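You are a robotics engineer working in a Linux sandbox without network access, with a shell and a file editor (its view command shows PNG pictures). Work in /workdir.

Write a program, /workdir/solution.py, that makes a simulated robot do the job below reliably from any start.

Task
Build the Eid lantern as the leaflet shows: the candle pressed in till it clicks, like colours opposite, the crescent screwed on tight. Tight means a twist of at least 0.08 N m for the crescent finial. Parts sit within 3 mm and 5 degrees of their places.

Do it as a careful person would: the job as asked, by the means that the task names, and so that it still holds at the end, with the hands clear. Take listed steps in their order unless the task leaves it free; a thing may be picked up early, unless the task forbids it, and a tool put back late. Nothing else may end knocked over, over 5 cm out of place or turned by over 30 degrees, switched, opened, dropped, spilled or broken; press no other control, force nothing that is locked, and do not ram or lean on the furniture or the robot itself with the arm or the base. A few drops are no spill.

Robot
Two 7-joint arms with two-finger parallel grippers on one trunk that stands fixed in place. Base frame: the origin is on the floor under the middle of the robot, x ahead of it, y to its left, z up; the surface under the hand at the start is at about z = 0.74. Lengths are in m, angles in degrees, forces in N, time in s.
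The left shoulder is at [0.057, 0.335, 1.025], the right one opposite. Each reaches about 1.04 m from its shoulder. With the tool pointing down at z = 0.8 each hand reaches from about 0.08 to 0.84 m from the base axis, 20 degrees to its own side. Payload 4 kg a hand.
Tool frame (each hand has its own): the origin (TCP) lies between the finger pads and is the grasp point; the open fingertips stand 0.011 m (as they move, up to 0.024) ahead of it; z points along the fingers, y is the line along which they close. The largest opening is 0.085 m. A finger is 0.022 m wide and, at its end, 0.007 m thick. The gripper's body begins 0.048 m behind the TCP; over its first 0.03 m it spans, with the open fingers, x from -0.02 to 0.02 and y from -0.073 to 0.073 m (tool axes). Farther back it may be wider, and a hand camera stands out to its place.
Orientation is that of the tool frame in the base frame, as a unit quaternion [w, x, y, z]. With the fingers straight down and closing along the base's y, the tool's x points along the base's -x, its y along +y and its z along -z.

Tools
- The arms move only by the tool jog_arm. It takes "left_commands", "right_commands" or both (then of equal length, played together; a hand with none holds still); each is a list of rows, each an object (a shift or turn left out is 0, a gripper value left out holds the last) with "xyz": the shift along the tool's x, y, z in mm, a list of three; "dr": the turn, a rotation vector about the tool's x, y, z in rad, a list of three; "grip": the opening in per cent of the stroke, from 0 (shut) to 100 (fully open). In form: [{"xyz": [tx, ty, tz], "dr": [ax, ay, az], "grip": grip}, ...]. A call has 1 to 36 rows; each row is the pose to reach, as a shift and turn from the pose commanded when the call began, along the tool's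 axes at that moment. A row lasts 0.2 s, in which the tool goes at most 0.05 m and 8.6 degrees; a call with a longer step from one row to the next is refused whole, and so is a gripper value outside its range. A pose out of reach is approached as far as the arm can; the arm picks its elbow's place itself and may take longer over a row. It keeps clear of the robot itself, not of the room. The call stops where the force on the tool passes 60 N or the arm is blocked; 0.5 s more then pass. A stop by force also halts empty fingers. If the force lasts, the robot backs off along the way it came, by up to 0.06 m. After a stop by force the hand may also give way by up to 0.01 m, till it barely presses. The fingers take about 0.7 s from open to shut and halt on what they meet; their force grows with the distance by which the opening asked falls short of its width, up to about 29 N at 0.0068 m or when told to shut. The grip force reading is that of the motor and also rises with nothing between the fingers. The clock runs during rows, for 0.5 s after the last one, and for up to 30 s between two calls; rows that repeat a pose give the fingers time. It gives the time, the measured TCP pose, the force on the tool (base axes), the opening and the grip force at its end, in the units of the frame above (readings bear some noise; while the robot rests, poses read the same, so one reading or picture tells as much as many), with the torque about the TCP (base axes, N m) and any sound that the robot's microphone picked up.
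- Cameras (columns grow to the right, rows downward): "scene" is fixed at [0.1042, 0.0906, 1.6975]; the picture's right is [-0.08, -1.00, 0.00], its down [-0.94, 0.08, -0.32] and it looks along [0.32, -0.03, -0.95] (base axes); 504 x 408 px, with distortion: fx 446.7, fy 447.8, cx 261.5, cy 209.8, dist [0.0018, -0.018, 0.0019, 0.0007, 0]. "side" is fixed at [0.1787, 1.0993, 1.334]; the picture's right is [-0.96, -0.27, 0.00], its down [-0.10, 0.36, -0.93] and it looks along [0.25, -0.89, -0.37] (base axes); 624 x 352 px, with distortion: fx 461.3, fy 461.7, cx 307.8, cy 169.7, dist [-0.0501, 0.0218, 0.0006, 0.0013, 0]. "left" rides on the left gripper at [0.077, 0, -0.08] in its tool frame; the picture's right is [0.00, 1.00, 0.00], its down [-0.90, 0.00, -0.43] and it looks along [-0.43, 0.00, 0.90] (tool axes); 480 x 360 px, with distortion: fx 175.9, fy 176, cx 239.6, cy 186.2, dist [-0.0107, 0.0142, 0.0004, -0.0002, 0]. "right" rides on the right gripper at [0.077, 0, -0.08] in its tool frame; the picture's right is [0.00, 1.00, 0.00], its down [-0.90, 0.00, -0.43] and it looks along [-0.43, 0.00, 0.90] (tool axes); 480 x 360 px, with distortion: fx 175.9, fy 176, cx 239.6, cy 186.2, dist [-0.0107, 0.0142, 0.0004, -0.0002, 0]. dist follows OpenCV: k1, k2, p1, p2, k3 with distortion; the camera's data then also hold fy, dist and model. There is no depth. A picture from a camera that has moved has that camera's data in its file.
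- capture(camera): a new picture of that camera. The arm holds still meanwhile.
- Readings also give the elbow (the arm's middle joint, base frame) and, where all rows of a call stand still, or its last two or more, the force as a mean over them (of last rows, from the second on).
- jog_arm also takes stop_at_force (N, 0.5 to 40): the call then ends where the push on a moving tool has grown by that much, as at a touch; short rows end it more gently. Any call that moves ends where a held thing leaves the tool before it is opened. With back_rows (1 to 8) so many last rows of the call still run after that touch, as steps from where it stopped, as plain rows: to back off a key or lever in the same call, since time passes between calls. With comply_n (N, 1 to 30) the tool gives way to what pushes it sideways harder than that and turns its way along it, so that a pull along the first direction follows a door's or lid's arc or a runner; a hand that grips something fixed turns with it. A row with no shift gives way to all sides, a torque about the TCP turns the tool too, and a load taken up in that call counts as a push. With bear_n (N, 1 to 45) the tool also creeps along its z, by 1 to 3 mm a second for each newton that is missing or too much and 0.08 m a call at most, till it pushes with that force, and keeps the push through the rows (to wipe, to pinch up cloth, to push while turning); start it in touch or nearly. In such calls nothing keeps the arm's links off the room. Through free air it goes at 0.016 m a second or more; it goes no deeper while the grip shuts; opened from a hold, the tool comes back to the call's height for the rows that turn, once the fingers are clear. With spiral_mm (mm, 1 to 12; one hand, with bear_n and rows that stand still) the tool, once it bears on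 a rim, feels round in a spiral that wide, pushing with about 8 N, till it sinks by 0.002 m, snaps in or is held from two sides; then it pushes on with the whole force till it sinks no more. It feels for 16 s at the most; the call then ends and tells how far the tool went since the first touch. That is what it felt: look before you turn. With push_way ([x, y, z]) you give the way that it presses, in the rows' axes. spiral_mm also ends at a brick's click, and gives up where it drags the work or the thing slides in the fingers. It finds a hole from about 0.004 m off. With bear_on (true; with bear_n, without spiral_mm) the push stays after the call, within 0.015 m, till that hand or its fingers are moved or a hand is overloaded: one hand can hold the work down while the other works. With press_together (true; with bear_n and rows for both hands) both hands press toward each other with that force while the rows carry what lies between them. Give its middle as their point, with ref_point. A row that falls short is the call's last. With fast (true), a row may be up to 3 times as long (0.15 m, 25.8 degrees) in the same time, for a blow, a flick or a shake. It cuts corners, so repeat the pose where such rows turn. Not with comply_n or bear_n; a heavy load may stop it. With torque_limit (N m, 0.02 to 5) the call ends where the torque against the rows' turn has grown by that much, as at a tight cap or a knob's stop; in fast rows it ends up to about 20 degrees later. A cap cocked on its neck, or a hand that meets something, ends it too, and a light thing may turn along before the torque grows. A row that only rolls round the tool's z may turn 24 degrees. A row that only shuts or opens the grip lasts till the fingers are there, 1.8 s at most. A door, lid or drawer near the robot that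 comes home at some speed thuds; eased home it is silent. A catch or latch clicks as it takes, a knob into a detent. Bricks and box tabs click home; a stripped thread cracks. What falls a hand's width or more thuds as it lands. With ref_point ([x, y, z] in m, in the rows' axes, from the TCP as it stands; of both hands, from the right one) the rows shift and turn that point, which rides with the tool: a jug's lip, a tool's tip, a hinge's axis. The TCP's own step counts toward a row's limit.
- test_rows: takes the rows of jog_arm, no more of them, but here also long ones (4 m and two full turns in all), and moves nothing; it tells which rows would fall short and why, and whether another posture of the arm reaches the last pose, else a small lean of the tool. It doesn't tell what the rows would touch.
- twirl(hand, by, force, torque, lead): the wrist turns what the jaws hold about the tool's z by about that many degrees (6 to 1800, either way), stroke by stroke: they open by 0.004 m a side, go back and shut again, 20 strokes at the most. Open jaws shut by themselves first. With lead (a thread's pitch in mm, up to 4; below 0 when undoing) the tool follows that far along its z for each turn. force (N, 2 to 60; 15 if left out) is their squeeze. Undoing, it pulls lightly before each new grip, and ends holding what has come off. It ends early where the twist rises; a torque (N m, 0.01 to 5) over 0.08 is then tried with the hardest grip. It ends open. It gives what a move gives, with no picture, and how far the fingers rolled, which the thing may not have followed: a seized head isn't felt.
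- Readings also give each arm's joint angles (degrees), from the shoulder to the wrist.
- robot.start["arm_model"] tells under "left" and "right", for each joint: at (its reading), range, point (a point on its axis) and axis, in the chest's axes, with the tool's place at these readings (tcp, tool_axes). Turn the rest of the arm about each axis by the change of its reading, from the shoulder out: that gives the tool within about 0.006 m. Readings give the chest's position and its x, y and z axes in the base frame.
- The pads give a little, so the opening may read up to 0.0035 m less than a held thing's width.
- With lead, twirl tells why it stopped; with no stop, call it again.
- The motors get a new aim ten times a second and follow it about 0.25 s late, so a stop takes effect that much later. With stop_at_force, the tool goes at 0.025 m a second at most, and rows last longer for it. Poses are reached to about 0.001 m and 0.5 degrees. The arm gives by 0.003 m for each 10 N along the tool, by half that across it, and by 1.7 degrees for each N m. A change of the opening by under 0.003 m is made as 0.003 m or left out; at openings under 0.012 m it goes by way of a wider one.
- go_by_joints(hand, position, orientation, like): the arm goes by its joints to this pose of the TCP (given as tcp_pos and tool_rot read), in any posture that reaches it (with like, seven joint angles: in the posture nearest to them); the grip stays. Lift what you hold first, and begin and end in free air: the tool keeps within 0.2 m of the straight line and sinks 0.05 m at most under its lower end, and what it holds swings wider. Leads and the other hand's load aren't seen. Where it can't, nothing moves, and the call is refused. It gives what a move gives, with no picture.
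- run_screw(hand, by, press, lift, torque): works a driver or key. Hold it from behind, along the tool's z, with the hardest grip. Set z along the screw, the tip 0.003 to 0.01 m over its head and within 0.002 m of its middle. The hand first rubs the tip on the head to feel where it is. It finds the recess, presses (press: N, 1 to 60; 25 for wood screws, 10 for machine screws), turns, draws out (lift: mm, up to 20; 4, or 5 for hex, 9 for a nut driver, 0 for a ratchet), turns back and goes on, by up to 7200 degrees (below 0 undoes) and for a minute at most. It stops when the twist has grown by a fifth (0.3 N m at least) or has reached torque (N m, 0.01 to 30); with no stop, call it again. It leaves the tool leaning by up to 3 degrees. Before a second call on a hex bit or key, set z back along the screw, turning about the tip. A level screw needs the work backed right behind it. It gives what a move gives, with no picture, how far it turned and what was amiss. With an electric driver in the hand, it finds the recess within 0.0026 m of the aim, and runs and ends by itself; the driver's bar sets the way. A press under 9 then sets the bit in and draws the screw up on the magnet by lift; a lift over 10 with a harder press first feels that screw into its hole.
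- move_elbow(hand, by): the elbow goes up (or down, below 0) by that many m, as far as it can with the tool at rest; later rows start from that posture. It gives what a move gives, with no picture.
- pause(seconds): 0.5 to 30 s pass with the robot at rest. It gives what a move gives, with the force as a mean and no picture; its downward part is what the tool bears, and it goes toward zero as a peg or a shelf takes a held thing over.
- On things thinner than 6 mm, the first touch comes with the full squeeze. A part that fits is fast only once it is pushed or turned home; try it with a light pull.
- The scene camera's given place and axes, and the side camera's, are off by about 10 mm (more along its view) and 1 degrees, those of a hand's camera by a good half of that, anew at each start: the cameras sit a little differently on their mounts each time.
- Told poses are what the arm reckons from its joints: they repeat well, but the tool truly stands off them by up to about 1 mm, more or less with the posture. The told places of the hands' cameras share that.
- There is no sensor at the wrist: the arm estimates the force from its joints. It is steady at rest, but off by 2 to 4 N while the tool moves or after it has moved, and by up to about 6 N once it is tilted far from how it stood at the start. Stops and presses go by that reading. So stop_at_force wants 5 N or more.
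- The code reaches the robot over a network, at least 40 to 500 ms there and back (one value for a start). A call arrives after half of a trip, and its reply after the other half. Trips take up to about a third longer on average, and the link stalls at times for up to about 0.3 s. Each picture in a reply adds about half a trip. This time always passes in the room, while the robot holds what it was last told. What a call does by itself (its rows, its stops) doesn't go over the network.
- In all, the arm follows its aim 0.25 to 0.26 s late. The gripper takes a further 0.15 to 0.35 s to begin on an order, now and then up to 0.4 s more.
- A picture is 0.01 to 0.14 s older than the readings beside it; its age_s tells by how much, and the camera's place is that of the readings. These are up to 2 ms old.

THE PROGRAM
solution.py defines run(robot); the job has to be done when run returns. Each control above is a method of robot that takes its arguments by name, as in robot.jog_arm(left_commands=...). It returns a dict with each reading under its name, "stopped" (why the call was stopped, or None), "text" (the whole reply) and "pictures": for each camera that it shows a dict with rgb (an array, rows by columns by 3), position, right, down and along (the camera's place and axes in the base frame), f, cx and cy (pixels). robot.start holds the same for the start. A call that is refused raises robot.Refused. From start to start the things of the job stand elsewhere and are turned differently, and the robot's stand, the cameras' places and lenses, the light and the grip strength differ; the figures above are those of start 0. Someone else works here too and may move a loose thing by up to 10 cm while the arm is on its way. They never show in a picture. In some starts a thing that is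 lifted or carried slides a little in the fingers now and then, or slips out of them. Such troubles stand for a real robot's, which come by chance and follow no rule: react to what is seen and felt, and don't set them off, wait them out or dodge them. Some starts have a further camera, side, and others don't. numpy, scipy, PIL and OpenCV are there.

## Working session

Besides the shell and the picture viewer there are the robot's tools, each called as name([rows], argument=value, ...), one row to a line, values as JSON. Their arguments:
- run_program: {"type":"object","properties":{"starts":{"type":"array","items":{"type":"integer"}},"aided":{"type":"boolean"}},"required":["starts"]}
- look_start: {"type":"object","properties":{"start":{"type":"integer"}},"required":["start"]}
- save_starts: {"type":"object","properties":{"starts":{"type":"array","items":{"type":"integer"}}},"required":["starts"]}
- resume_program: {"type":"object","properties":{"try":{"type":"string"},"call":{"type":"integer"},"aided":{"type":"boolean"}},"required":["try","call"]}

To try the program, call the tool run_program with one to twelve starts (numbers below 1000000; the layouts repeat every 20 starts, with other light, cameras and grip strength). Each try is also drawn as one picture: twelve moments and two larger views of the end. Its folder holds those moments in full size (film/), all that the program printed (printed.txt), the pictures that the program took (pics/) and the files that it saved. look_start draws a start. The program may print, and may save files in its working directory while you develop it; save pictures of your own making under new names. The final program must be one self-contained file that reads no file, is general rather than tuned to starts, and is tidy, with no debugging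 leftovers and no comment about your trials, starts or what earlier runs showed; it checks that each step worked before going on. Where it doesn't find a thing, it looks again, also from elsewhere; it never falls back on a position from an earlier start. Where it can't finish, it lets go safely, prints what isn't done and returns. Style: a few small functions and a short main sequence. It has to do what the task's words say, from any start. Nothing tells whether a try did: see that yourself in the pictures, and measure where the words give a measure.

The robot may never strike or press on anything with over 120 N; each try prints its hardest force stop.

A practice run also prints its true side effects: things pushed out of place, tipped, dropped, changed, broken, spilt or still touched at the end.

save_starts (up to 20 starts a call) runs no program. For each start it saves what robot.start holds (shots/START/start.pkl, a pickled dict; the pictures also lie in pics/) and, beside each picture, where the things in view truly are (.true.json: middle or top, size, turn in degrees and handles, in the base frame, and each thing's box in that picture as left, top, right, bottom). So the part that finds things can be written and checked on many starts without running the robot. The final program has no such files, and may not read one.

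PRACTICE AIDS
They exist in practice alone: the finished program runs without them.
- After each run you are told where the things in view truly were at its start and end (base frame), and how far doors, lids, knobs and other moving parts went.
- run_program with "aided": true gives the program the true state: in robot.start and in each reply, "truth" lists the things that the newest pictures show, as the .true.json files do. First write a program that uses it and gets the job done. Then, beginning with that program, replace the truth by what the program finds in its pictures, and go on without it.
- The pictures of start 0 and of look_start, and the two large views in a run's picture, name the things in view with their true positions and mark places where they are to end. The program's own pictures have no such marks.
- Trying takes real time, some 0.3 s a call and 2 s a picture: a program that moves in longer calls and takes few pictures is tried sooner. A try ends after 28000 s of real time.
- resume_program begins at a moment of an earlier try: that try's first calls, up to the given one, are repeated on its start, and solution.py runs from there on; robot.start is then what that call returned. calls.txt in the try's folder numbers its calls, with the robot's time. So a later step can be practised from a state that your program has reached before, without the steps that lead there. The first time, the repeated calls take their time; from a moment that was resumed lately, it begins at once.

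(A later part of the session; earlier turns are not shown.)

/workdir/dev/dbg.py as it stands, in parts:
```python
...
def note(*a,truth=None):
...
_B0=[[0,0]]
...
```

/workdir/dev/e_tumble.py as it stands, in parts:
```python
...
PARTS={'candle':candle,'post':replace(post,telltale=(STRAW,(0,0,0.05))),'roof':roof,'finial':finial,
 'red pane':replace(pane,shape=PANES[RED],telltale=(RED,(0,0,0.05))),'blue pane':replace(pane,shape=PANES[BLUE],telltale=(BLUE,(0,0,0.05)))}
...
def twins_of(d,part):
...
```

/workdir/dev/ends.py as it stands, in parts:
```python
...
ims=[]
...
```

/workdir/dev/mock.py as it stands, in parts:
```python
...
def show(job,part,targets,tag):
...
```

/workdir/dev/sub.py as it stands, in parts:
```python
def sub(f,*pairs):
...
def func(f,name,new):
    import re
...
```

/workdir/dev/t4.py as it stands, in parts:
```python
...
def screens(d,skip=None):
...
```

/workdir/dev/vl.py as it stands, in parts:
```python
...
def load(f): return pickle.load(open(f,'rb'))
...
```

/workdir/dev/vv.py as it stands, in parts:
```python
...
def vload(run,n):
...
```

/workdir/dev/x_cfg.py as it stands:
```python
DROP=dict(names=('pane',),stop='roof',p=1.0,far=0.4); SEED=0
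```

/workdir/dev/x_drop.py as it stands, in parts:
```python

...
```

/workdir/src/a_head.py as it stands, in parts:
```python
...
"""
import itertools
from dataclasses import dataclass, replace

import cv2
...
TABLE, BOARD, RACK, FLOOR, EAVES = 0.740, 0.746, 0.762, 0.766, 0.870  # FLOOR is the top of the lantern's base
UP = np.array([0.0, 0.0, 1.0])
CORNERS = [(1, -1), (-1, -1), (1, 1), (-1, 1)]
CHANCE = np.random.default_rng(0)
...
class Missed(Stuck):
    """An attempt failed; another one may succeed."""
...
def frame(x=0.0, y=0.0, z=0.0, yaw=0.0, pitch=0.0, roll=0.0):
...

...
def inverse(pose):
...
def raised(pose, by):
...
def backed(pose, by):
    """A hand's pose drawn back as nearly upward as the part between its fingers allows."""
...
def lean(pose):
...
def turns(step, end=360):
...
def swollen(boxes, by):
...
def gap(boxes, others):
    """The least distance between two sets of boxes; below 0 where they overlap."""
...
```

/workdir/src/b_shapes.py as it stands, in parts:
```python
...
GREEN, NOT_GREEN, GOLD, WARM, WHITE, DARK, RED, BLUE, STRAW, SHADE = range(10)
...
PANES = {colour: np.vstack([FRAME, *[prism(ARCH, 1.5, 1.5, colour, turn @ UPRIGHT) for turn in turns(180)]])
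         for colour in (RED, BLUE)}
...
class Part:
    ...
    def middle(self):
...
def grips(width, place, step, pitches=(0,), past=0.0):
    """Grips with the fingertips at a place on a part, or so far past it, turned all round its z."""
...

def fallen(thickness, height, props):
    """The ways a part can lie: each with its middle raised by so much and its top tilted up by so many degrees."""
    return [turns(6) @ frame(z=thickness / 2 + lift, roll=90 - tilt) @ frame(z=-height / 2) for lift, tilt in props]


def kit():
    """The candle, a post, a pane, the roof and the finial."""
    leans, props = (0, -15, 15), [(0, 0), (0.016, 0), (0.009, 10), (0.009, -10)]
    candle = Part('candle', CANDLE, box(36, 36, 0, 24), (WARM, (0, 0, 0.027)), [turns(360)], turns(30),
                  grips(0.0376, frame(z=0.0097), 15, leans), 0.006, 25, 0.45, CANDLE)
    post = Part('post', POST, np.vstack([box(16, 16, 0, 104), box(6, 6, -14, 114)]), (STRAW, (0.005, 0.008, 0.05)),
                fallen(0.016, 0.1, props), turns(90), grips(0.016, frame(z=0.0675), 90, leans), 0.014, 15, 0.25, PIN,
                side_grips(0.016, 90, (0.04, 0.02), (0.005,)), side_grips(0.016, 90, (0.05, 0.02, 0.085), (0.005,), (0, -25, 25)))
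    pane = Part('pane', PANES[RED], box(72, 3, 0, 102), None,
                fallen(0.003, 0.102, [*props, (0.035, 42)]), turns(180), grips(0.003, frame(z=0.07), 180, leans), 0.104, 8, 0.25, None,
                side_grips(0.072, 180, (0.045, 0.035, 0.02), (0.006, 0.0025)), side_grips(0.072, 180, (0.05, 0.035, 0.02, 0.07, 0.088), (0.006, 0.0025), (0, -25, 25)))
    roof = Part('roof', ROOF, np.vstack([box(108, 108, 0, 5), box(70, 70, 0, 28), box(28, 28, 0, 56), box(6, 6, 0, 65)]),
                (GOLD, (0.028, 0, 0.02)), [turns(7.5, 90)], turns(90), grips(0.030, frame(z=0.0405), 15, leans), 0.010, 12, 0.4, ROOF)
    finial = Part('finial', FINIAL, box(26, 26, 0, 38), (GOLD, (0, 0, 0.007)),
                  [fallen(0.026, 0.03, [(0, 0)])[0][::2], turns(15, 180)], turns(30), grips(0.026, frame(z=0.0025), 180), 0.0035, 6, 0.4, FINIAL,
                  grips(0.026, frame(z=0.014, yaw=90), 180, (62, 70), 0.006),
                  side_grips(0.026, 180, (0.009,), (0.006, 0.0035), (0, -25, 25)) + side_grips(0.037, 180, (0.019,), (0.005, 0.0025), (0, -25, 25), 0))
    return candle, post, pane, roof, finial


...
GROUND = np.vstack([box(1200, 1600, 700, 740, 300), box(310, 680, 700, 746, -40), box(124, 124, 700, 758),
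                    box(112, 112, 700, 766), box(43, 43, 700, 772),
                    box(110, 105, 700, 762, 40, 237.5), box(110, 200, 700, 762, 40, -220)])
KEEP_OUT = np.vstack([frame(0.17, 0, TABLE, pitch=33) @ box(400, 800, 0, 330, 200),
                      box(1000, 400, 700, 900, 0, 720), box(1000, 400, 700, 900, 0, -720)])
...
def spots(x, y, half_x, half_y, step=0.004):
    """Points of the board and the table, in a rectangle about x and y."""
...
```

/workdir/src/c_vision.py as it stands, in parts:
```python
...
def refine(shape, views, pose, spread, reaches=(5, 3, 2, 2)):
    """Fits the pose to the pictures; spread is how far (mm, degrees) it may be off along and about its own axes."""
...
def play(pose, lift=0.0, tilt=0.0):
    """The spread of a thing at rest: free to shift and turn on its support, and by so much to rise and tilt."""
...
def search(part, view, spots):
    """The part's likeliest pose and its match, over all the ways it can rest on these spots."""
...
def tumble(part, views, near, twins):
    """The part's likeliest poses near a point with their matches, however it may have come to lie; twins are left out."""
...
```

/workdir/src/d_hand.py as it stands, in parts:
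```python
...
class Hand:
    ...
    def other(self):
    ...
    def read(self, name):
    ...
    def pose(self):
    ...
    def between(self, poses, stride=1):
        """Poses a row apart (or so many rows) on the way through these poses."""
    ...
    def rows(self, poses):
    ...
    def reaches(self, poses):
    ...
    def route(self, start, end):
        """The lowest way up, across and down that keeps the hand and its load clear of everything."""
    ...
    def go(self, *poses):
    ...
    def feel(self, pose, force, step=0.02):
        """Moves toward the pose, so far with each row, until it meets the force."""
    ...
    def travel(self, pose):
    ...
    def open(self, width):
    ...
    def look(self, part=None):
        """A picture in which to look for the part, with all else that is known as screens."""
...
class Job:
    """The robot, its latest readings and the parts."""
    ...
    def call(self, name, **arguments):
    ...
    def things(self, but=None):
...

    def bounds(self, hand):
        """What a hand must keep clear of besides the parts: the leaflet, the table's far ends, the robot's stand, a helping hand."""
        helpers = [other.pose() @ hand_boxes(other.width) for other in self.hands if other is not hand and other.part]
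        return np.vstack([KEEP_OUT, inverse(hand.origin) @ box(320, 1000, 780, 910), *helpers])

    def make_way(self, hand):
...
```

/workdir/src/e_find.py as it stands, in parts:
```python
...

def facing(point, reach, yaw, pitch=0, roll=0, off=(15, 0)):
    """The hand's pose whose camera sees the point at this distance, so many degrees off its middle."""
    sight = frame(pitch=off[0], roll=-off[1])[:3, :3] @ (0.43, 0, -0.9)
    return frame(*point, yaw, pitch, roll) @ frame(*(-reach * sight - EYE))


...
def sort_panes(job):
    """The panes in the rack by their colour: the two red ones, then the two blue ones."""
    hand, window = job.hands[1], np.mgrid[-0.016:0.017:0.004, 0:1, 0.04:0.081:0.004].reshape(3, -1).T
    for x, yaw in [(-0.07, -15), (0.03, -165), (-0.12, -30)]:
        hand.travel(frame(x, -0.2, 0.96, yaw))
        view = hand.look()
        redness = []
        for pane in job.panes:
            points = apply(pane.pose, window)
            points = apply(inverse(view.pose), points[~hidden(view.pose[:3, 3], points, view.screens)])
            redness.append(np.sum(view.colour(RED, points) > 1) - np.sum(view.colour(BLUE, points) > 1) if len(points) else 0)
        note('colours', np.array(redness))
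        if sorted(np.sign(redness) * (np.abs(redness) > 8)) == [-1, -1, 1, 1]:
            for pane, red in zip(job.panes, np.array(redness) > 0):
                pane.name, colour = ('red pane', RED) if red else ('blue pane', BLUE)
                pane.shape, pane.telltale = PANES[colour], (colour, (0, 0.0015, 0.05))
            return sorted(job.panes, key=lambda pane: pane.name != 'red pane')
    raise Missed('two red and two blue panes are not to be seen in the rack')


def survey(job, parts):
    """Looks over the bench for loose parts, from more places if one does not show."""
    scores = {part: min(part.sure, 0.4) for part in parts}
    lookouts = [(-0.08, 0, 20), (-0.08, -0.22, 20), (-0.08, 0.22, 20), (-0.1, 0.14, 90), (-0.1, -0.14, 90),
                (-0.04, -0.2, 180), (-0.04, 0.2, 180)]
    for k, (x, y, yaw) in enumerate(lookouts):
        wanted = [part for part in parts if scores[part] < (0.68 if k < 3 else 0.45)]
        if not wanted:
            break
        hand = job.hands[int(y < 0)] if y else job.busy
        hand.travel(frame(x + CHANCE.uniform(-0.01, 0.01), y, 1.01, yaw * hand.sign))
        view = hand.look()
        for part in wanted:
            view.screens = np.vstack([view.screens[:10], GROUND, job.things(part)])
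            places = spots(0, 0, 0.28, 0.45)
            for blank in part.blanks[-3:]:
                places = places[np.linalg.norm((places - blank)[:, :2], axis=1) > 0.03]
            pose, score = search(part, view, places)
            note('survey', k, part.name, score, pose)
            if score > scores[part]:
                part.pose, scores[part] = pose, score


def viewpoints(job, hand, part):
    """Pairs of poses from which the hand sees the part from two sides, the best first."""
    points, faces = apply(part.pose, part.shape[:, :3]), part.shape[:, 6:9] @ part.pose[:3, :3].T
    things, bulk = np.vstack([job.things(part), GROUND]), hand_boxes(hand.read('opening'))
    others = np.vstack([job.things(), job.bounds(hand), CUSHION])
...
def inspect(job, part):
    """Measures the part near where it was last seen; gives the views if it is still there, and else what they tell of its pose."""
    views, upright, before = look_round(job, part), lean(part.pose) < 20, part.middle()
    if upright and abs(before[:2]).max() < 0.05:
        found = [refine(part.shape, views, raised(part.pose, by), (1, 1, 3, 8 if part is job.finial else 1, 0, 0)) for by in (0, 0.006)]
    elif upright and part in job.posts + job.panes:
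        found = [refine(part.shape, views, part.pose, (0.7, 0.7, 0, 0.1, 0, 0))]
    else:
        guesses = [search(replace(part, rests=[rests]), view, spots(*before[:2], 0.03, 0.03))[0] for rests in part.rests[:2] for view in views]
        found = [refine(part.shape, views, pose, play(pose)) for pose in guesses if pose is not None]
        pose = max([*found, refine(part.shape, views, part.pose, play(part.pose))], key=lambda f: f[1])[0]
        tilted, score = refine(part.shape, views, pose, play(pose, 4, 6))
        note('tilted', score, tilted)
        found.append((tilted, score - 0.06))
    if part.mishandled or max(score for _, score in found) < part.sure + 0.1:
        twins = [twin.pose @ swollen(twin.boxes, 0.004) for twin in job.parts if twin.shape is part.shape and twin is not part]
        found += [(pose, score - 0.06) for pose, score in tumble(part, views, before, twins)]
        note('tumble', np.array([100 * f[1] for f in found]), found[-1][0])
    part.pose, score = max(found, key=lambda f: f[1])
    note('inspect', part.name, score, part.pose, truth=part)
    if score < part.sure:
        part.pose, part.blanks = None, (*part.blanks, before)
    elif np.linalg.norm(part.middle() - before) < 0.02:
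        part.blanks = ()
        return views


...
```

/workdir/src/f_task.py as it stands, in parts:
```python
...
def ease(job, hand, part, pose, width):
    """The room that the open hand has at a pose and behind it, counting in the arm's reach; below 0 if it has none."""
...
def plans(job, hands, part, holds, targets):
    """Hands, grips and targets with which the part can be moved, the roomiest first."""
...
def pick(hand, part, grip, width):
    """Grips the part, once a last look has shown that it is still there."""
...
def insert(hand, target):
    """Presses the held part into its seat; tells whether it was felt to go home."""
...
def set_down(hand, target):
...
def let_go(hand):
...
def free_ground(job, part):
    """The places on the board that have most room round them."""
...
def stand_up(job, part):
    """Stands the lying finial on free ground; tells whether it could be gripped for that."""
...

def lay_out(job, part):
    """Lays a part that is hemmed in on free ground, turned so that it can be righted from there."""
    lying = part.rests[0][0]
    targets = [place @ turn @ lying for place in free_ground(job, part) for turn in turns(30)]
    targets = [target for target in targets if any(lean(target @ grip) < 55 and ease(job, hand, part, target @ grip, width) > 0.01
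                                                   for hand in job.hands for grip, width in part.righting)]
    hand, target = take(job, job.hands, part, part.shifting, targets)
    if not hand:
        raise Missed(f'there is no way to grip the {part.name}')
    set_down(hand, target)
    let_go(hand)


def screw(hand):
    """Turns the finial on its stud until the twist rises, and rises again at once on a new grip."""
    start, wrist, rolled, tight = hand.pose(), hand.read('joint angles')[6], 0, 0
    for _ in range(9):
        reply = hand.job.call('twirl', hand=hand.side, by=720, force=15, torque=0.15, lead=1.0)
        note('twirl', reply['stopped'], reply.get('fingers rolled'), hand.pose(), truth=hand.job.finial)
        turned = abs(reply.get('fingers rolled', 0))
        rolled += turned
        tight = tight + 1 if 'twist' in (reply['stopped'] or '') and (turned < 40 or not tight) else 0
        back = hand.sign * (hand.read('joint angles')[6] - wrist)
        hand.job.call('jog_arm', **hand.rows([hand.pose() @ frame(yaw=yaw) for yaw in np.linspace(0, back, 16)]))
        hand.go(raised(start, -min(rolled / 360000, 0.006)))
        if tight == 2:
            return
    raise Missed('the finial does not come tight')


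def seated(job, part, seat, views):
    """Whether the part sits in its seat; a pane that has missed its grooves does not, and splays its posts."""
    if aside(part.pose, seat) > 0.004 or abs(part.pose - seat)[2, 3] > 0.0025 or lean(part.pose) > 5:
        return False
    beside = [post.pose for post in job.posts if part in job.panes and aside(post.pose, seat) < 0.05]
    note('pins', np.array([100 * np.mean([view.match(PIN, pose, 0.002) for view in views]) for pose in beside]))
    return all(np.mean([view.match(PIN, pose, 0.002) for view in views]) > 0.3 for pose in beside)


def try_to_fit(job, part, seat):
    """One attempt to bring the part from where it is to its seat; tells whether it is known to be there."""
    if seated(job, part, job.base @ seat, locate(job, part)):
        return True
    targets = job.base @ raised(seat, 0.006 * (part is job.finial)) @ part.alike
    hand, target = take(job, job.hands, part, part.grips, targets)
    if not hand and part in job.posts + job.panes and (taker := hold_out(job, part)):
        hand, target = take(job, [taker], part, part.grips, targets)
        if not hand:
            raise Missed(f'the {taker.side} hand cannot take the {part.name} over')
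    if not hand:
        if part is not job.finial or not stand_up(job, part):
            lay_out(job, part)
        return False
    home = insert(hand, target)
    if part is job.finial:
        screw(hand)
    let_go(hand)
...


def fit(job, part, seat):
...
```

View /workdir/v/m.png

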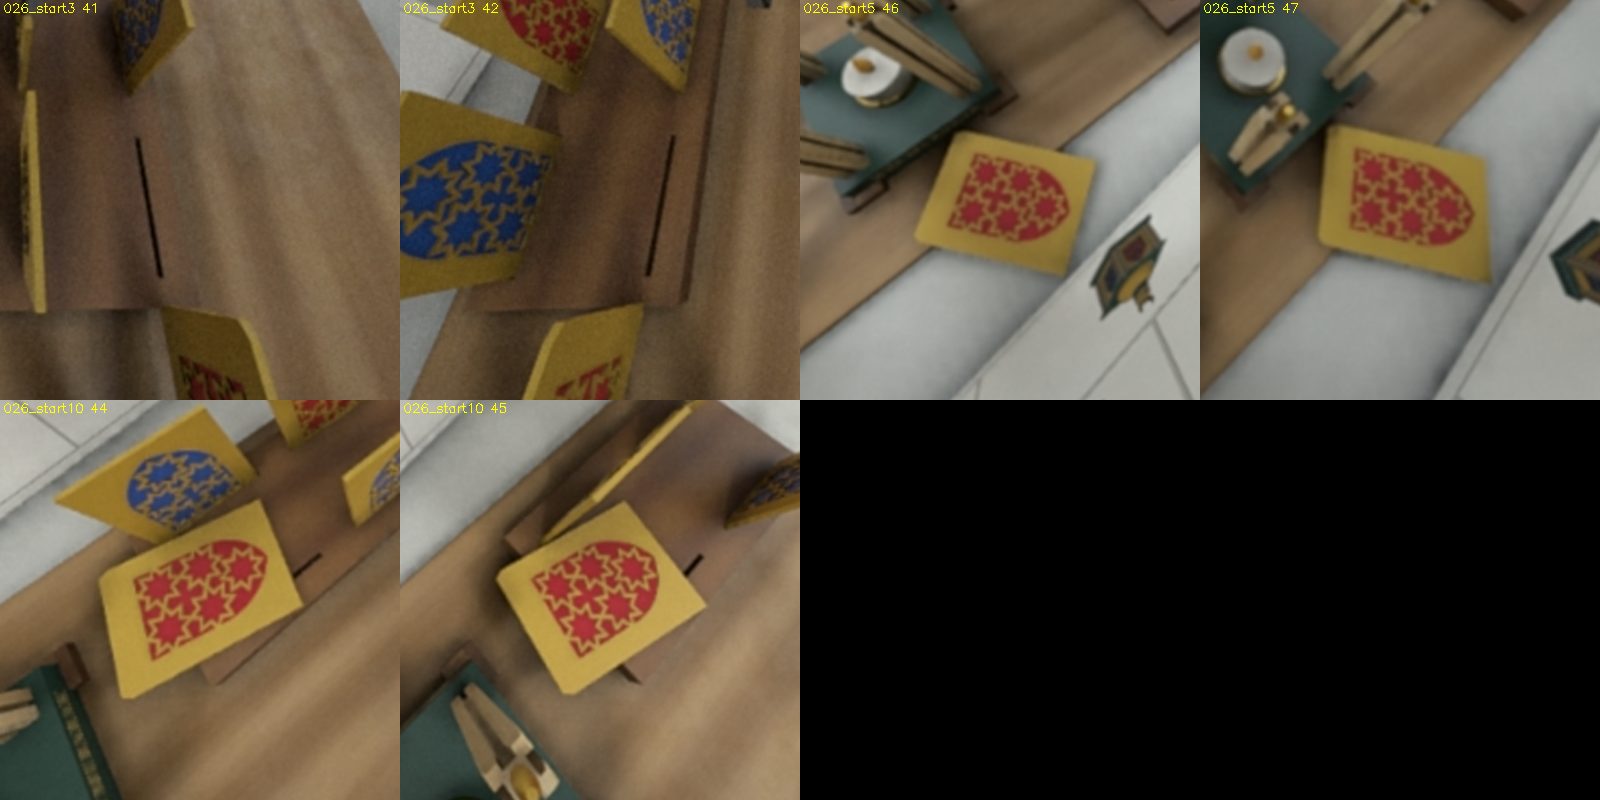

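```bash
cd /workdir; python3 - <<'E'
import sys; sys.path.insert(0,'dev')
from sub import *
sub('b_shapes.py',
("def fallen(",'''def face_grips():
    """Grips on the faces of a pane, over each of its four edges."""
    edges = [frame(z=0.051, pitch=pitch) @ frame(x, z=half - 0.022) for pitch, half in zip((0, 90, 180, 270), (0.051, 0.036) * 2)
             for x in (-0.02, 0, 0.02)]
    return [grip for edge in edges for grip in grips(0.003, edge, 180, (0, -30, 30))]


def fallen('''),
("(0.05, 0.035, 0.02, 0.07, 0.088), (0.006, 0.0025), (0, -25, 25)))","(0.05, 0.035, 0.02, 0.07, 0.088), (0.006, 0.0025), (0, -25, 25)) + face_grips())"))
func('f_task.py','take','''
def choose(job, hands, part, holds, targets):
    """The best hand, grip, width and target with which the arm can really move the part, or None."""
    for room, hand, grip, width, target in plans(job, hands, part, holds, targets)[:12]:
        job.make_way(hand)
        start, end = part.pose @ grip, target @ grip
        clear = max(start[2, 3] + 0.06, end[2, 3] + part.depth + 0.025)
        way = [*hand.route(hand.pose(), backed(start, 0.06)), start]
        if not hand.other().part:
            way += [raised(start, clear - start[2, 3]), raised(end, clear - end[2, 3]), end]
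        note('plan', part.name, hand.side, room * 1000, width, start, end)
        if hand.reaches(way):
            return hand, grip, width, target


def take(job, hands, part, holds, targets):
    """Picks the part up in a way that can bring it to one of the targets; gives the hand and that target."""
    hand, grip, width, target = choose(job, hands, part, holds, targets) or [None] * 4
    if hand:
        pick(hand, part, grip, width)
    return hand, target
''')
func('f_task.py','lay_out','''
def lay_out(job, part):
    """Lays the part on free ground, turned so that it can be righted from there; tells whether it could be gripped."""
    targets = [place @ turn @ part.rests[0][0] for place in free_ground(job, part) for turn in turns(30)]
    targets = [target for target in targets if any(lean(target @ grip) < 55 and ease(job, hand, part, target @ grip, width) > 0.01
                                                   for hand in job.hands for grip, width in part.righting)]
    if part in job.panes:
        slants = [(frame(roll=45), 0.037), (frame(roll=-45), 0.037), (frame(yaw=45), 0.027), (frame(yaw=-45), 0.027)]
        targets += [raised(target @ frame(z=0.051) @ slant @ frame(z=-0.051), rise) for target in targets[::5] for slant, rise in slants]
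    hand, target = take(job, job.hands, part, part.shifting, [target @ turn for target in targets for turn in part.alike])
    if hand:
        set_down(hand, target)
        let_go(hand)
        hand.go(hand.pose() @ frame(z=0.05))
    return hand is not None


def drag(job, part):
    """Slides a part that no grip can reach toward more room, with the shut fingers pressed on its middle."""
    others, bulk = np.vstack([job.things(part), KEEP_OUT, GROUND]), part.pose @ part.boxes
    tightest, ways = min(gap(bulk, others), 0) - 0.002, []
    for turn in turns(20):
        for shift in (frame(*length * turn[:3, 0]) for length in np.arange(0.01, 0.13, 0.01)):
            if gap(shift @ bulk, others) < tightest:
                break
            room = gap(shift @ bulk @ np.diag([1, 1, 1, 1]), np.delete(others, [-len(GROUND), 1 - len(GROUND)], 0))
            ways.append((min(room, 0.06) + CHANCE.uniform(0, 0.01) - 0.1 * np.linalg.norm(shift[:3, 3]), shift))
    top = frame(*part.middle() + UP * np.linalg.norm(bulk[0, :3, :3], axis=0).min())
    touches = [touch for roll in (0, -20, 20) for touch in grips(0, inverse(part.pose) @ top @ frame(roll=roll), 30, (0, -20, 20))]
    for merit, shift in sorted(ways, key=lambda way: -way[0])[:40:4]:
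        note('drag', merit * 1000, shift)
        if plan := choose(job, job.hands, part, touches, [shift @ part.pose]):
            hand, touch = plan[0], part.pose @ plan[1]
            hand.travel(backed(touch, 0.06))
            hand.open(0)
            hand.go(raised(touch, 0.012))
            hand.feel(raised(touch, -0.008), 6, 0.002)
            note('touch', inverse(touch) @ hand.pose(), hand.read('contact_force'))
            reply = job.call('jog_arm', **hand.rows(hand.between([hand.pose(), shift @ hand.pose()], 0.1)), bear_n=7)
            note('dragged', inverse(shift @ touch) @ hand.pose(), reply['stopped'], hand.read('contact_force'))
            hand.go(raised(hand.pose(), 0.04))
            part.pose = shift @ part.pose
            return
    raise Missed(f'there is no way to move the {part.name}')
''')
sub('f_task.py',("""        if part is not job.finial or not stand_up(job, part):
            lay_out(job, part)
""","""        if not (part is job.finial and stand_up(job, part) or lay_out(job, part)):
            drag(job, part)
"""),("shift @ bulk @ np.diag([1, 1, 1, 1])","shift @ bulk"))
sub('e_find.py',("""        found = [refine(part.shape, views, pose, play(pose)) for pose in guesses if pose is not None]
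""","""        found = [refine(part.shape, views, pose, play(pose)) for pose in guesses if pose is not None]
        found = [(pose, score - 0.1 * (gap(pose @ part.boxes, GROUND) < -0.003)) for pose, score in found]
"""))
E
cat >> dev/dbg.py <<'E'
_calls=[0]; _call=Job.call
def _newcall(self,name,**kw):
    _calls[0]+=1; return _call(self,name,**kw)
Job.call=_newcall
def _save(job,part):
    st=dict(base=job.base,busy=job.hands.index(job.busy),hands=[(h.origin,h.mount) for h in job.hands],part=job.parts.index(part),
            parts=[dict(name=p.name,pose=p.pose,mishandled=p.mishandled) for p in job.parts])
    _pickle.dump(st,open('s%03d.pkl'%_calls[0],'wb'))
_ttf=try_to_fit
def try_to_fit(job,part,seat):
    _save(job,part); note('TRY call',_calls[0],part.name); return _ttf(job,part,seat)
E
cat > dev/x_resume.py <<'E'

# ---- development only: goes on from a saved state
def build(job):
    st=_pickle.load(open(STATE,'rb')); job.base=st['base']; job.busy=job.hands[st['busy']]
    for h,(o,m) in zip(job.hands,st['hands']): h.origin,h.mount=o,m
    _B0[0]=(job.hands[0].origin)[:3,3]
    for p,d in zip(job.parts,st['parts']):
        p.__dict__.update(d)
        if 'pane' in p.name:
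            c=RED if 'red' in p.name else BLUE; p.shape,p.telltale=PANES[c],(c,(0,0.0015,0.05))
    panes=sorted(job.panes,key=lambda p:p.name!='red pane')
    steps=[(job.candle,frame()),*[(p,frame(0.041*i,0.041*j)) for p,(i,j) in zip(job.posts,CORNERS)],*[(p,frame(yaw=y)@frame(y=0.041)) for p,y in zip(panes,(-90,90,0,180))],(job.roof,frame(z=EAVES-FLOOR)),(job.finial,frame(z=EAVES-FLOOR+0.056))]
    k=[s[0] for s in steps].index(job.parts[st['part']])
    for p,seat in steps[k:k+STEPS]: fit(job,p,seat)
E
head -5 runs/026_start10/calls.txt; wc -l runs/026_start10/calls.txt; python3 dev/ends.py 026_start3:43,44,48,50,51,52,53,55
```

```text
1 1.9 s jog_arm
2 17.7 s go_by_joints
3 22.9 s jog_arm
4 27.5 s go_by_joints
5 31.3 s jog_arm
197 runs/026_start10/calls.txt
```

View /workdir/v/m.png

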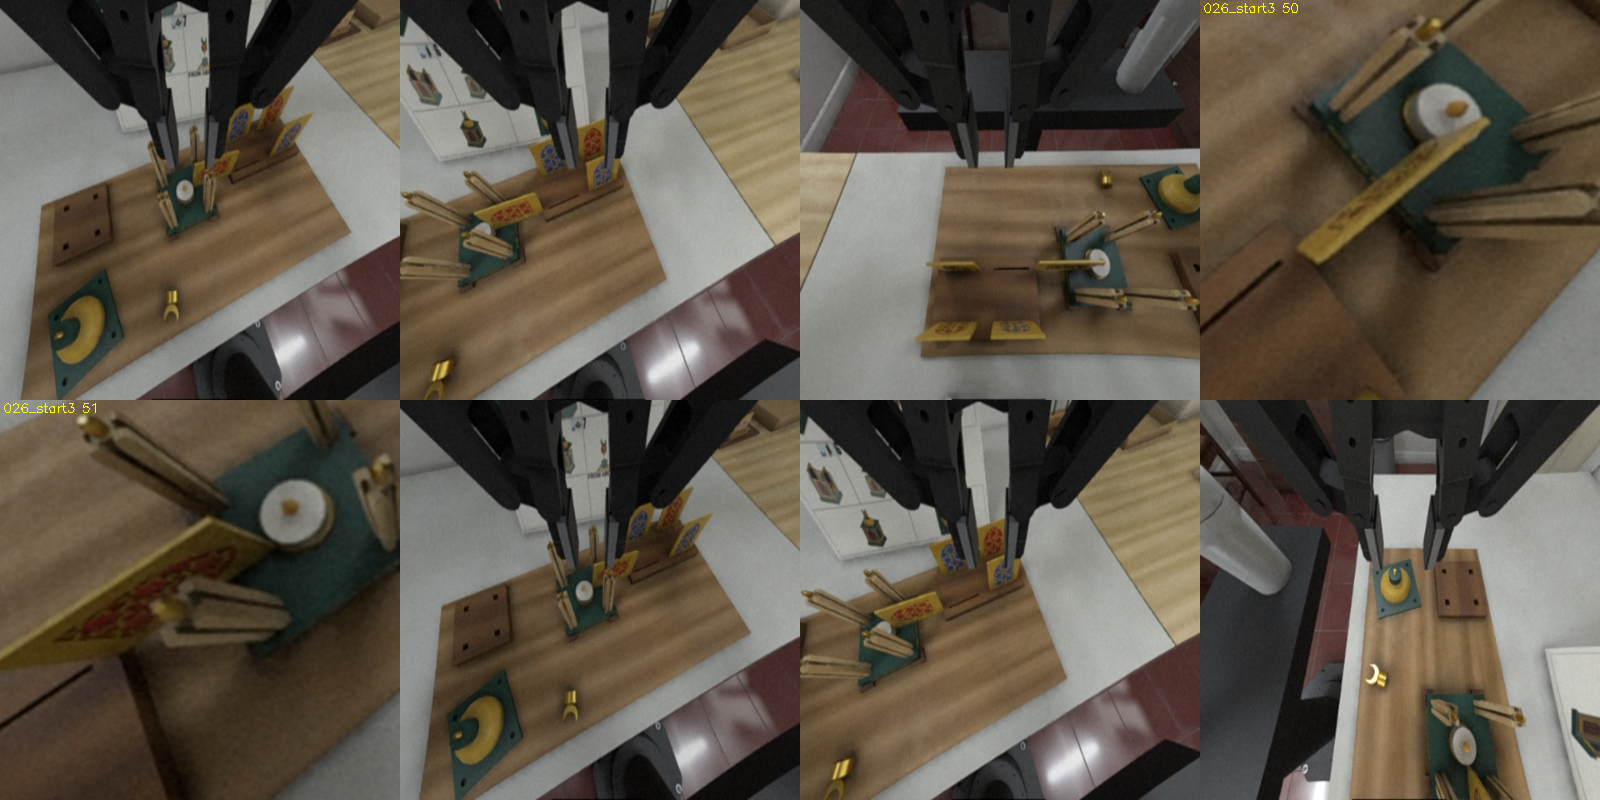

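```bash
cd /workdir; cat > dev/e_tum3.py <<'E'
exec(open('/workdir/dev/e_tum2.py').read().split("def test")[0])
def t3(run,ns,name,near):
    ds=[vload(run,n) for n in ns]; part=PARTS[name]
    vs=[]
    for d,v in ds:
        d['part']=name; vs.append(v)
    d=ds[0][0]
    for k in range(3):
        t0=time.time(); f=tumble(part,vs,np.array(near)/1000,[twins_of(d,part)])
        print(run,ns,[('%.2f'%s,(p@part.boxes)[0,:3,3]*1000,'%.0f'%lean(p)) for p,s in f],'%.1f'%(time.time()-t0))
t3('026_start3',(44,45),'red pane',(15,-70,785))
t3('026_start3',(43,44),'red pane',(15,-70,785))
t3('026_start3',(43,44,45),'red pane',(15,-70,785))
t3('026_start17',(45,47),'red pane',(99,46,750))
t3('026_start17',(78,79),'blue pane',(-30,-60,780))
t3('026_start5',(43,45),'red pane',(110,20,750))
E
python3 dev/e_tum3.py
```

```text
Traceback (most recent call last):
  File "/workdir/dev/e_tum3.py", line 1, in <module>
    exec(open('/workdir/dev/e_tum2.py').read().split("def test")[0])
    ~~~~^^^^^^^^^^^^^^^^^^^^^^^^^^^^^^^^^^^^^^^^^^^^^^^^^^^^^^^^^^^^
  File "<string>", line 3
    exec("def twins_of"+open('/workdir/dev/e_tumble.py').read().split("def twins_of")[1].split("
                                                                                               ^
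SyntaxError: unterminated string literal (detected at line 3)
```

```bash
cd /workdir; sed -i '1s/.*/exec(open("\/workdir\/dev\/e_tum2.py").read().split("\\ndef test")[0])/' dev/e_tum3.py; python3 dev/e_tum3.py
```

```text
026_start3 (44, 45) [('0.47', array([  5.38, -73.52, 800.93]), '84'), ('0.49', array([  6.85, -72.61, 797.86]), '96')] 2.8
026_start3 (44, 45) [('0.49', array([  5.32, -73.59, 801.11]), '84'), ('0.51', array([  6.31, -72.74, 798.03]), '96')] 2.8
026_start3 (44, 45) [('0.48', array([  5.56, -73.51, 800.82]), '84'), ('0.50', array([  6.65, -72.6 , 798.  ]), '96')] 3.0
026_start3 (43, 44) [('0.54', array([  4.32, -74.28, 801.77]), '94'), ('0.52', array([  4.21, -74.34, 802.87]), '86')] 3.1
026_start3 (43, 44) [('0.52', array([  4.15, -74.37, 802.88]), '86'), ('0.55', array([  4.23, -74.32, 802.03]), '94')] 3.2
026_start3 (43, 44) [('0.52', array([  4.21, -74.32, 802.79]), '86'), ('0.53', array([  4.15, -74.17, 803.09]), '94')] 2.8
026_start3 (43, 44, 45) [('0.47', array([  4.51, -74.1 , 802.21]), '85'), ('0.48', array([  4.51, -74.28, 801.56]), '94')] 4.5
026_start3 (43, 44, 45) [('0.49', array([  4.38, -74.23, 801.65]), '94'), ('0.48', array([  4.44, -74.11, 802.29]), '85')] 4.5
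026_start3 (43, 44, 45) [('0.48', array([  4.47, -74.09, 802.21]), '85'), ('0.47', array([  4.28, -74.14, 802.48]), '95')] 5.2
026_start17 (45, 47) [('0.62', array([ 94.83,  46.99, 754.76]), '89'), ('0.62', array([ 95.56,  46.81, 753.34]), '91')] 3.5
026_start17 (45, 47) [('0.59', array([ 94.62,  47.06, 755.15]), '89'), ('0.58', array([ 95.23,  46.82, 753.89]), '91')] 2.8
026_start17 (45, 47) [('0.58', array([ 94.94,  46.94, 754.89]), '89'), ('0.57', array([ 95.37,  46.85, 753.88]), '91')] 2.1
026_start17 (78, 79) [('0.20', array([-52.07,   6.87, 821.95]), '14'), ('0.17', array([-56.03,   9.75, 832.4 ]), '167')] 2.3
026_start17 (78, 79) [('0.21', array([-50.49,   5.9 , 817.63]), '16'), ('0.17', array([-50.89,   3.29, 816.66]), '159')] 2.4
026_start17 (78, 79) [('0.18', array([-48.44,  -2.77, 812.32]), '13'), ('0.16', array([-49.97,  -2.74, 816.02]), '166')] 2.6
026_start5 (43, 45) [('0.56', array([121.02,  20.55, 746.23]), '81'), ('0.56', array([122.33,  19.7 , 744.74]), '97')] 1.8
026_start5 (43, 45) [('0.55', array([120.28,  20.27, 746.58]), '82'), ('0.55', array([121.62,  20.42, 745.91]), '98')] 1.4
026_start5 (43, 45) [('0.57', array([121.05,  20.55, 746.07]), '81'), ('0.56', array([121.85,  20.34, 745.59]), '98')] 1.5
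```

```bash
cd /workdir; python3 - <<'E'
import sys; sys.path.insert(0,'dev')
from sub import *
func('e_find.py','survey','''
def survey(job, parts):
    """Looks over the bench for loose parts, from more places if one does not show."""
    sightings = {part: [] for part in parts}
    for k, (x, y, yaw) in enumerate(LOOKOUTS):
        wanted = [part for part in parts if all(score < (0.68 if k < 3 else 0.45) for score, *_ in sightings[part])]
        if not wanted:
            break
        hand = job.hands[int(y < 0)] if y else job.busy
        hand.travel(frame(x + CHANCE.uniform(-0.01, 0.01), y, 1.01, yaw * hand.sign))
        picture = hand.look()
        for part in wanted:
            view, places = copy(picture), spots(0, 0, 0.28, 0.45)
            view.screens = np.vstack([view.screens[:10], GROUND, job.things(part)])
            for blank in part.blanks[-3:]:
                places = places[np.linalg.norm((places - blank)[:, :2], axis=1) > 0.03]
            pose, score = search(part, view, places)
            note('survey', k, part.name, score, pose)
            sightings[part].append((score, pose, view))
    for part in parts:
        scores, poses, views = zip(*sorted(sightings[part], key=lambda sighting: -sighting[0]))
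        part.pose = poses[0] if scores[0] > part.sure - 0.05 else None
        if part.pose is not None and scores[0] < 0.5:
            found = tumble(part, views[:2], part.middle(), job.twins(part))
            note('survey tumble', np.array([100 * f[1] for f in found]), found and found[0][0])
            part.pose = max([(part.pose, scores[0]), *found], key=lambda f: f[1])[0]
''')
sub('e_find.py',("def facing(","""LOOKOUTS = [(-0.08, 0, 20), (-0.08, -0.22, 20), (-0.08, 0.22, 20), (-0.1, 0.14, 90), (-0.1, -0.14, 90),
            (-0.04, -0.2, 180), (-0.04, 0.2, 180)]


def facing("""),
("""        twins = [twin.pose @ swollen(twin.boxes, 0.004) for twin in job.parts if twin.shape is part.shape and twin is not part]
""",""),("tumble(part, views, before, twins)","tumble(part, views, before, job.twins(part))"))
sub('d_hand.py',("    def bounds(self, hand):",'''    def twins(self, part):
        """Ample boxes round the other parts that look like this one."""
        return [twin.pose @ swollen(twin.boxes, 0.004) for twin in self.parts if twin.shape is part.shape and twin is not part]

    def bounds(self, hand):'''))
sub('a_head.py',("import itertools\n","import itertools\nfrom copy import copy\n"))
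E
python3 dev/mk.py dev/x_drop.py dev/x_cfg.py
```

```text
1183 lines
```

run_program(starts=[3,5,17,10], aided=true)

```text
start 3: the program ran to its end; ended at 504 s after 288 calls; force stops 0; side effects: none; picture: runs/027_start3/film.png
truly, at the start (base frame, m): corner post middle [0.522, 0.327, 0.812], turned -90.0 degrees; corner post middle [0.522, 0.262, 0.812], turned -90.0 degrees; corner post middle [0.592, 0.327, 0.812], turned -90.0 degrees; corner post middle [0.592, 0.262, 0.812], turned -90.0 degrees; red window pane middle [0.522, -0.113, 0.797], turned -90.0 degrees; blue window pane middle [0.522, -0.213, 0.797], turned -90.0 degrees; red window pane middle [0.592, -0.213, 0.797], turned -90.0 degrees; blue window pane middle [0.592, -0.113, 0.797], turned -90.0 degrees; lantern roof middle [0.396, 0.299, 0.778], turned -76.0 degrees; battery candle middle [0.459, -0.21, 0.764], turned 35.0 degrees; crescent finial middle [0.361, 0.136, 0.759], turned -106.0 degrees; lantern jig middle [0.477, 0.057, 0.751], turned -90.0 degrees; lantern base middle [0.517, 0.057, 0.759], turned -90.0 degrees; leaflet middle [0.799, -0.038, 0.873], turned -99.0 degrees
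truly, at the end (base frame, m): corner post middle [0.557, 0.097, 0.816], turned -90.0 degrees; corner post middle [0.557, 0.015, 0.816], turned -90.0 degrees; corner post middle [0.475, 0.098, 0.816], turned -90.0 degrees; corner post middle [0.475, 0.016, 0.816], turned -90.0 degrees; red window pane middle [0.558, 0.056, 0.817], turned -90.0 degrees; blue window pane middle [0.52, -0.235, 0.807], turned -89.0 degrees; red window pane middle [0.577, -0.268, 0.761], turned 180.0 degrees; blue window pane middle [0.591, -0.113, 0.797], turned -90.0 degrees; lantern roof middle [0.395, 0.299, 0.778], turned -77.0 degrees; battery candle middle [0.516, 0.057, 0.785], turned 37.0 degrees; crescent finial middle [0.36, 0.138, 0.759], turned -106.0 degrees
The lantern is not finished: the red pane could not be fitted.

start 5: the program ran to its end; ended at 917 s after 480 calls; force stops 0; side effects: none; picture: runs/027_start5/film.png
truly, at the start (base frame, m): corner post middle [0.522, 0.177, 0.812], turned -90.0 degrees; corner post middle [0.522, 0.112, 0.812], turned -90.0 degrees; corner post middle [0.592, 0.177, 0.812], turned -90.0 degrees; corner post middle [0.592, 0.112, 0.812], turned -90.0 degrees; red window pane middle [0.522, -0.263, 0.797], turned -90.0 degrees; blue window pane middle [0.522, -0.363, 0.797], turned -90.0 degrees; red window pane middle [0.592, -0.363, 0.797], turned -90.0 degrees; blue window pane middle [0.592, -0.263, 0.797], turned -90.0 degrees; lantern roof middle [0.39, 0.083, 0.778], turned 89.0 degrees; battery candle middle [0.481, -0.273, 0.764], turned -134.0 degrees; crescent finial middle [0.348, -0.078, 0.759], turned -139.0 degrees; lantern jig middle [0.477, -0.093, 0.751], turned -90.0 degrees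; lantern base middle [0.517, -0.093, 0.759], turned -90.0 degrees; leaflet middle [0.805, -0.122, 0.873], turned -85.0 degrees
truly, at the end (base frame, m): corner post middle [0.553, -0.053, 0.816], turned 180.0 degrees; corner post middle [0.553, -0.135, 0.816], turned -91.0 degrees; corner post middle [0.472, -0.052, 0.816], turned -91.0 degrees; corner post middle [0.47, -0.134, 0.816], turned -90.0 degrees; red window pane middle [0.553, -0.093, 0.817], turned -90.0 degrees; blue window pane middle [0.511, -0.134, 0.817], turned 179.0 degrees; red window pane middle [0.471, -0.092, 0.817], turned -91.0 degrees; blue window pane middle [0.512, -0.053, 0.817], turned 179.0 degrees; lantern roof middle [0.387, 0.084, 0.778], turned 89.0 degrees; battery candle middle [0.512, -0.093, 0.785], turned -99.0 degrees; crescent finial middle [0.345, -0.075, 0.759], turned -140.0 degrees
The lantern is not finished: the blue pane could not be fitted.

start 17: the program ran to its end; ended at 743 s after 335 calls; force stops 0; side effects: none; picture: runs/027_start17/film.png
truly, at the start (base frame, m): corner post middle [0.422, 0.327, 0.812], turned -90.0 degrees; corner post middle [0.422, 0.262, 0.812], turned -90.0 degrees; corner post middle [0.492, 0.327, 0.812], turned -90.0 degrees; corner post middle [0.492, 0.262, 0.812], turned -90.0 degrees; red window pane middle [0.422, -0.113, 0.797], turned -90.0 degrees; blue window pane middle [0.422, -0.213, 0.797], turned -90.0 degrees; red window pane middle [0.492, -0.213, 0.797], turned -90.0 degrees; blue window pane middle [0.492, -0.113, 0.797], turned -90.0 degrees; lantern roof middle [0.324, 0.286, 0.778], turned 122.0 degrees; battery candle middle [0.304, 0.051, 0.764], turned -149.0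 degrees; crescent finial middle [0.213, -0.134, 0.753], turned 15.0 degrees; lantern base middle [0.417, 0.057, 0.759], turned -90.0 degrees; lantern jig middle [0.377, 0.057, 0.751], turned -90.0 degrees; leaflet middle [0.708, -0.033, 0.873], turned -81.0 degrees
truly, at the end (base frame, m): corner post middle [0.459, 0.099, 0.816], turned -90.0 degrees; corner post middle [0.459, 0.017, 0.816], turned -90.0 degrees; corner post middle [0.377, 0.099, 0.816], turned -90.0 degrees; corner post middle [0.377, 0.017, 0.816], turned -90.0 degrees; red window pane middle [0.269, 0.05, 0.747], turned -75.0 degrees; blue window pane middle [0.422, -0.213, 0.797], turned -90.0 degrees; red window pane middle [0.492, -0.213, 0.797], turned -90.0 degrees; blue window pane middle [0.492, -0.113, 0.797], turned -90.0 degrees; lantern roof middle [0.324, 0.286, 0.778], turned 122.0 degrees; battery candle middle [0.417, 0.058, 0.785], turned -143.0 degrees; crescent finial middle [0.213, -0.134, 0.753], turned 15.0 degrees
The lantern is not finished: the red pane could not be fitted.

start 10: the program ran to its end; ended at 998 s after 450 calls; force stops 0; side effects: none; picture: runs/027_start10/film.png
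truly, at the start (base frame, m): corner post middle [0.422, 0.377, 0.812], turned -90.0 degrees; corner post middle [0.422, 0.312, 0.812], turned -90.0 degrees; corner post middle [0.492, 0.377, 0.812], turned -90.0 degrees; corner post middle [0.492, 0.312, 0.812], turned -90.0 degrees; red window pane middle [0.422, -0.063, 0.797], turned -90.0 degrees; blue window pane middle [0.422, -0.163, 0.797], turned -90.0 degrees; red window pane middle [0.492, -0.163, 0.797], turned -90.0 degrees; blue window pane middle [0.492, -0.063, 0.797], turned -90.0 degrees; lantern roof middle [0.285, 0.171, 0.778], turned -89.0 degrees; battery candle middle [0.269, -0.01, 0.764], turned -59.0 degrees; crescent finial middle [0.279, -0.095, 0.759], turned 47.0 degrees; leaflet middle [0.691, 0.002, 0.873], turned -83.0 degrees; lantern base middle [0.417, 0.107, 0.759], turned -90.0 degrees; lantern jig middle [0.377, 0.107, 0.751], turned -90.0 degrees
truly, at the end (base frame, m): corner post middle [0.458, 0.148, 0.816], turned -89.0 degrees; corner post middle [0.458, 0.067, 0.816], turned -91.0 degrees; corner post middle [0.376, 0.148, 0.816], turned -90.0 degrees; corner post middle [0.376, 0.066, 0.816], turned -90.0 degrees; red window pane middle [0.458, 0.108, 0.817], turned -90.0 degrees; blue window pane middle [0.416, 0.066, 0.817], turned 0.0 degrees; red window pane middle [0.376, 0.107, 0.817], turned -91.0 degrees; blue window pane middle [0.416, 0.148, 0.817], turned 0.0 degrees; lantern roof middle [0.284, 0.171, 0.778], turned -89.0 degrees; battery candle middle [0.417, 0.107, 0.785], turned -57.0 degrees; crescent finial middle [0.277, -0.102, 0.759], turned 41.0 degrees
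The lantern is not finished: end of practice.
```

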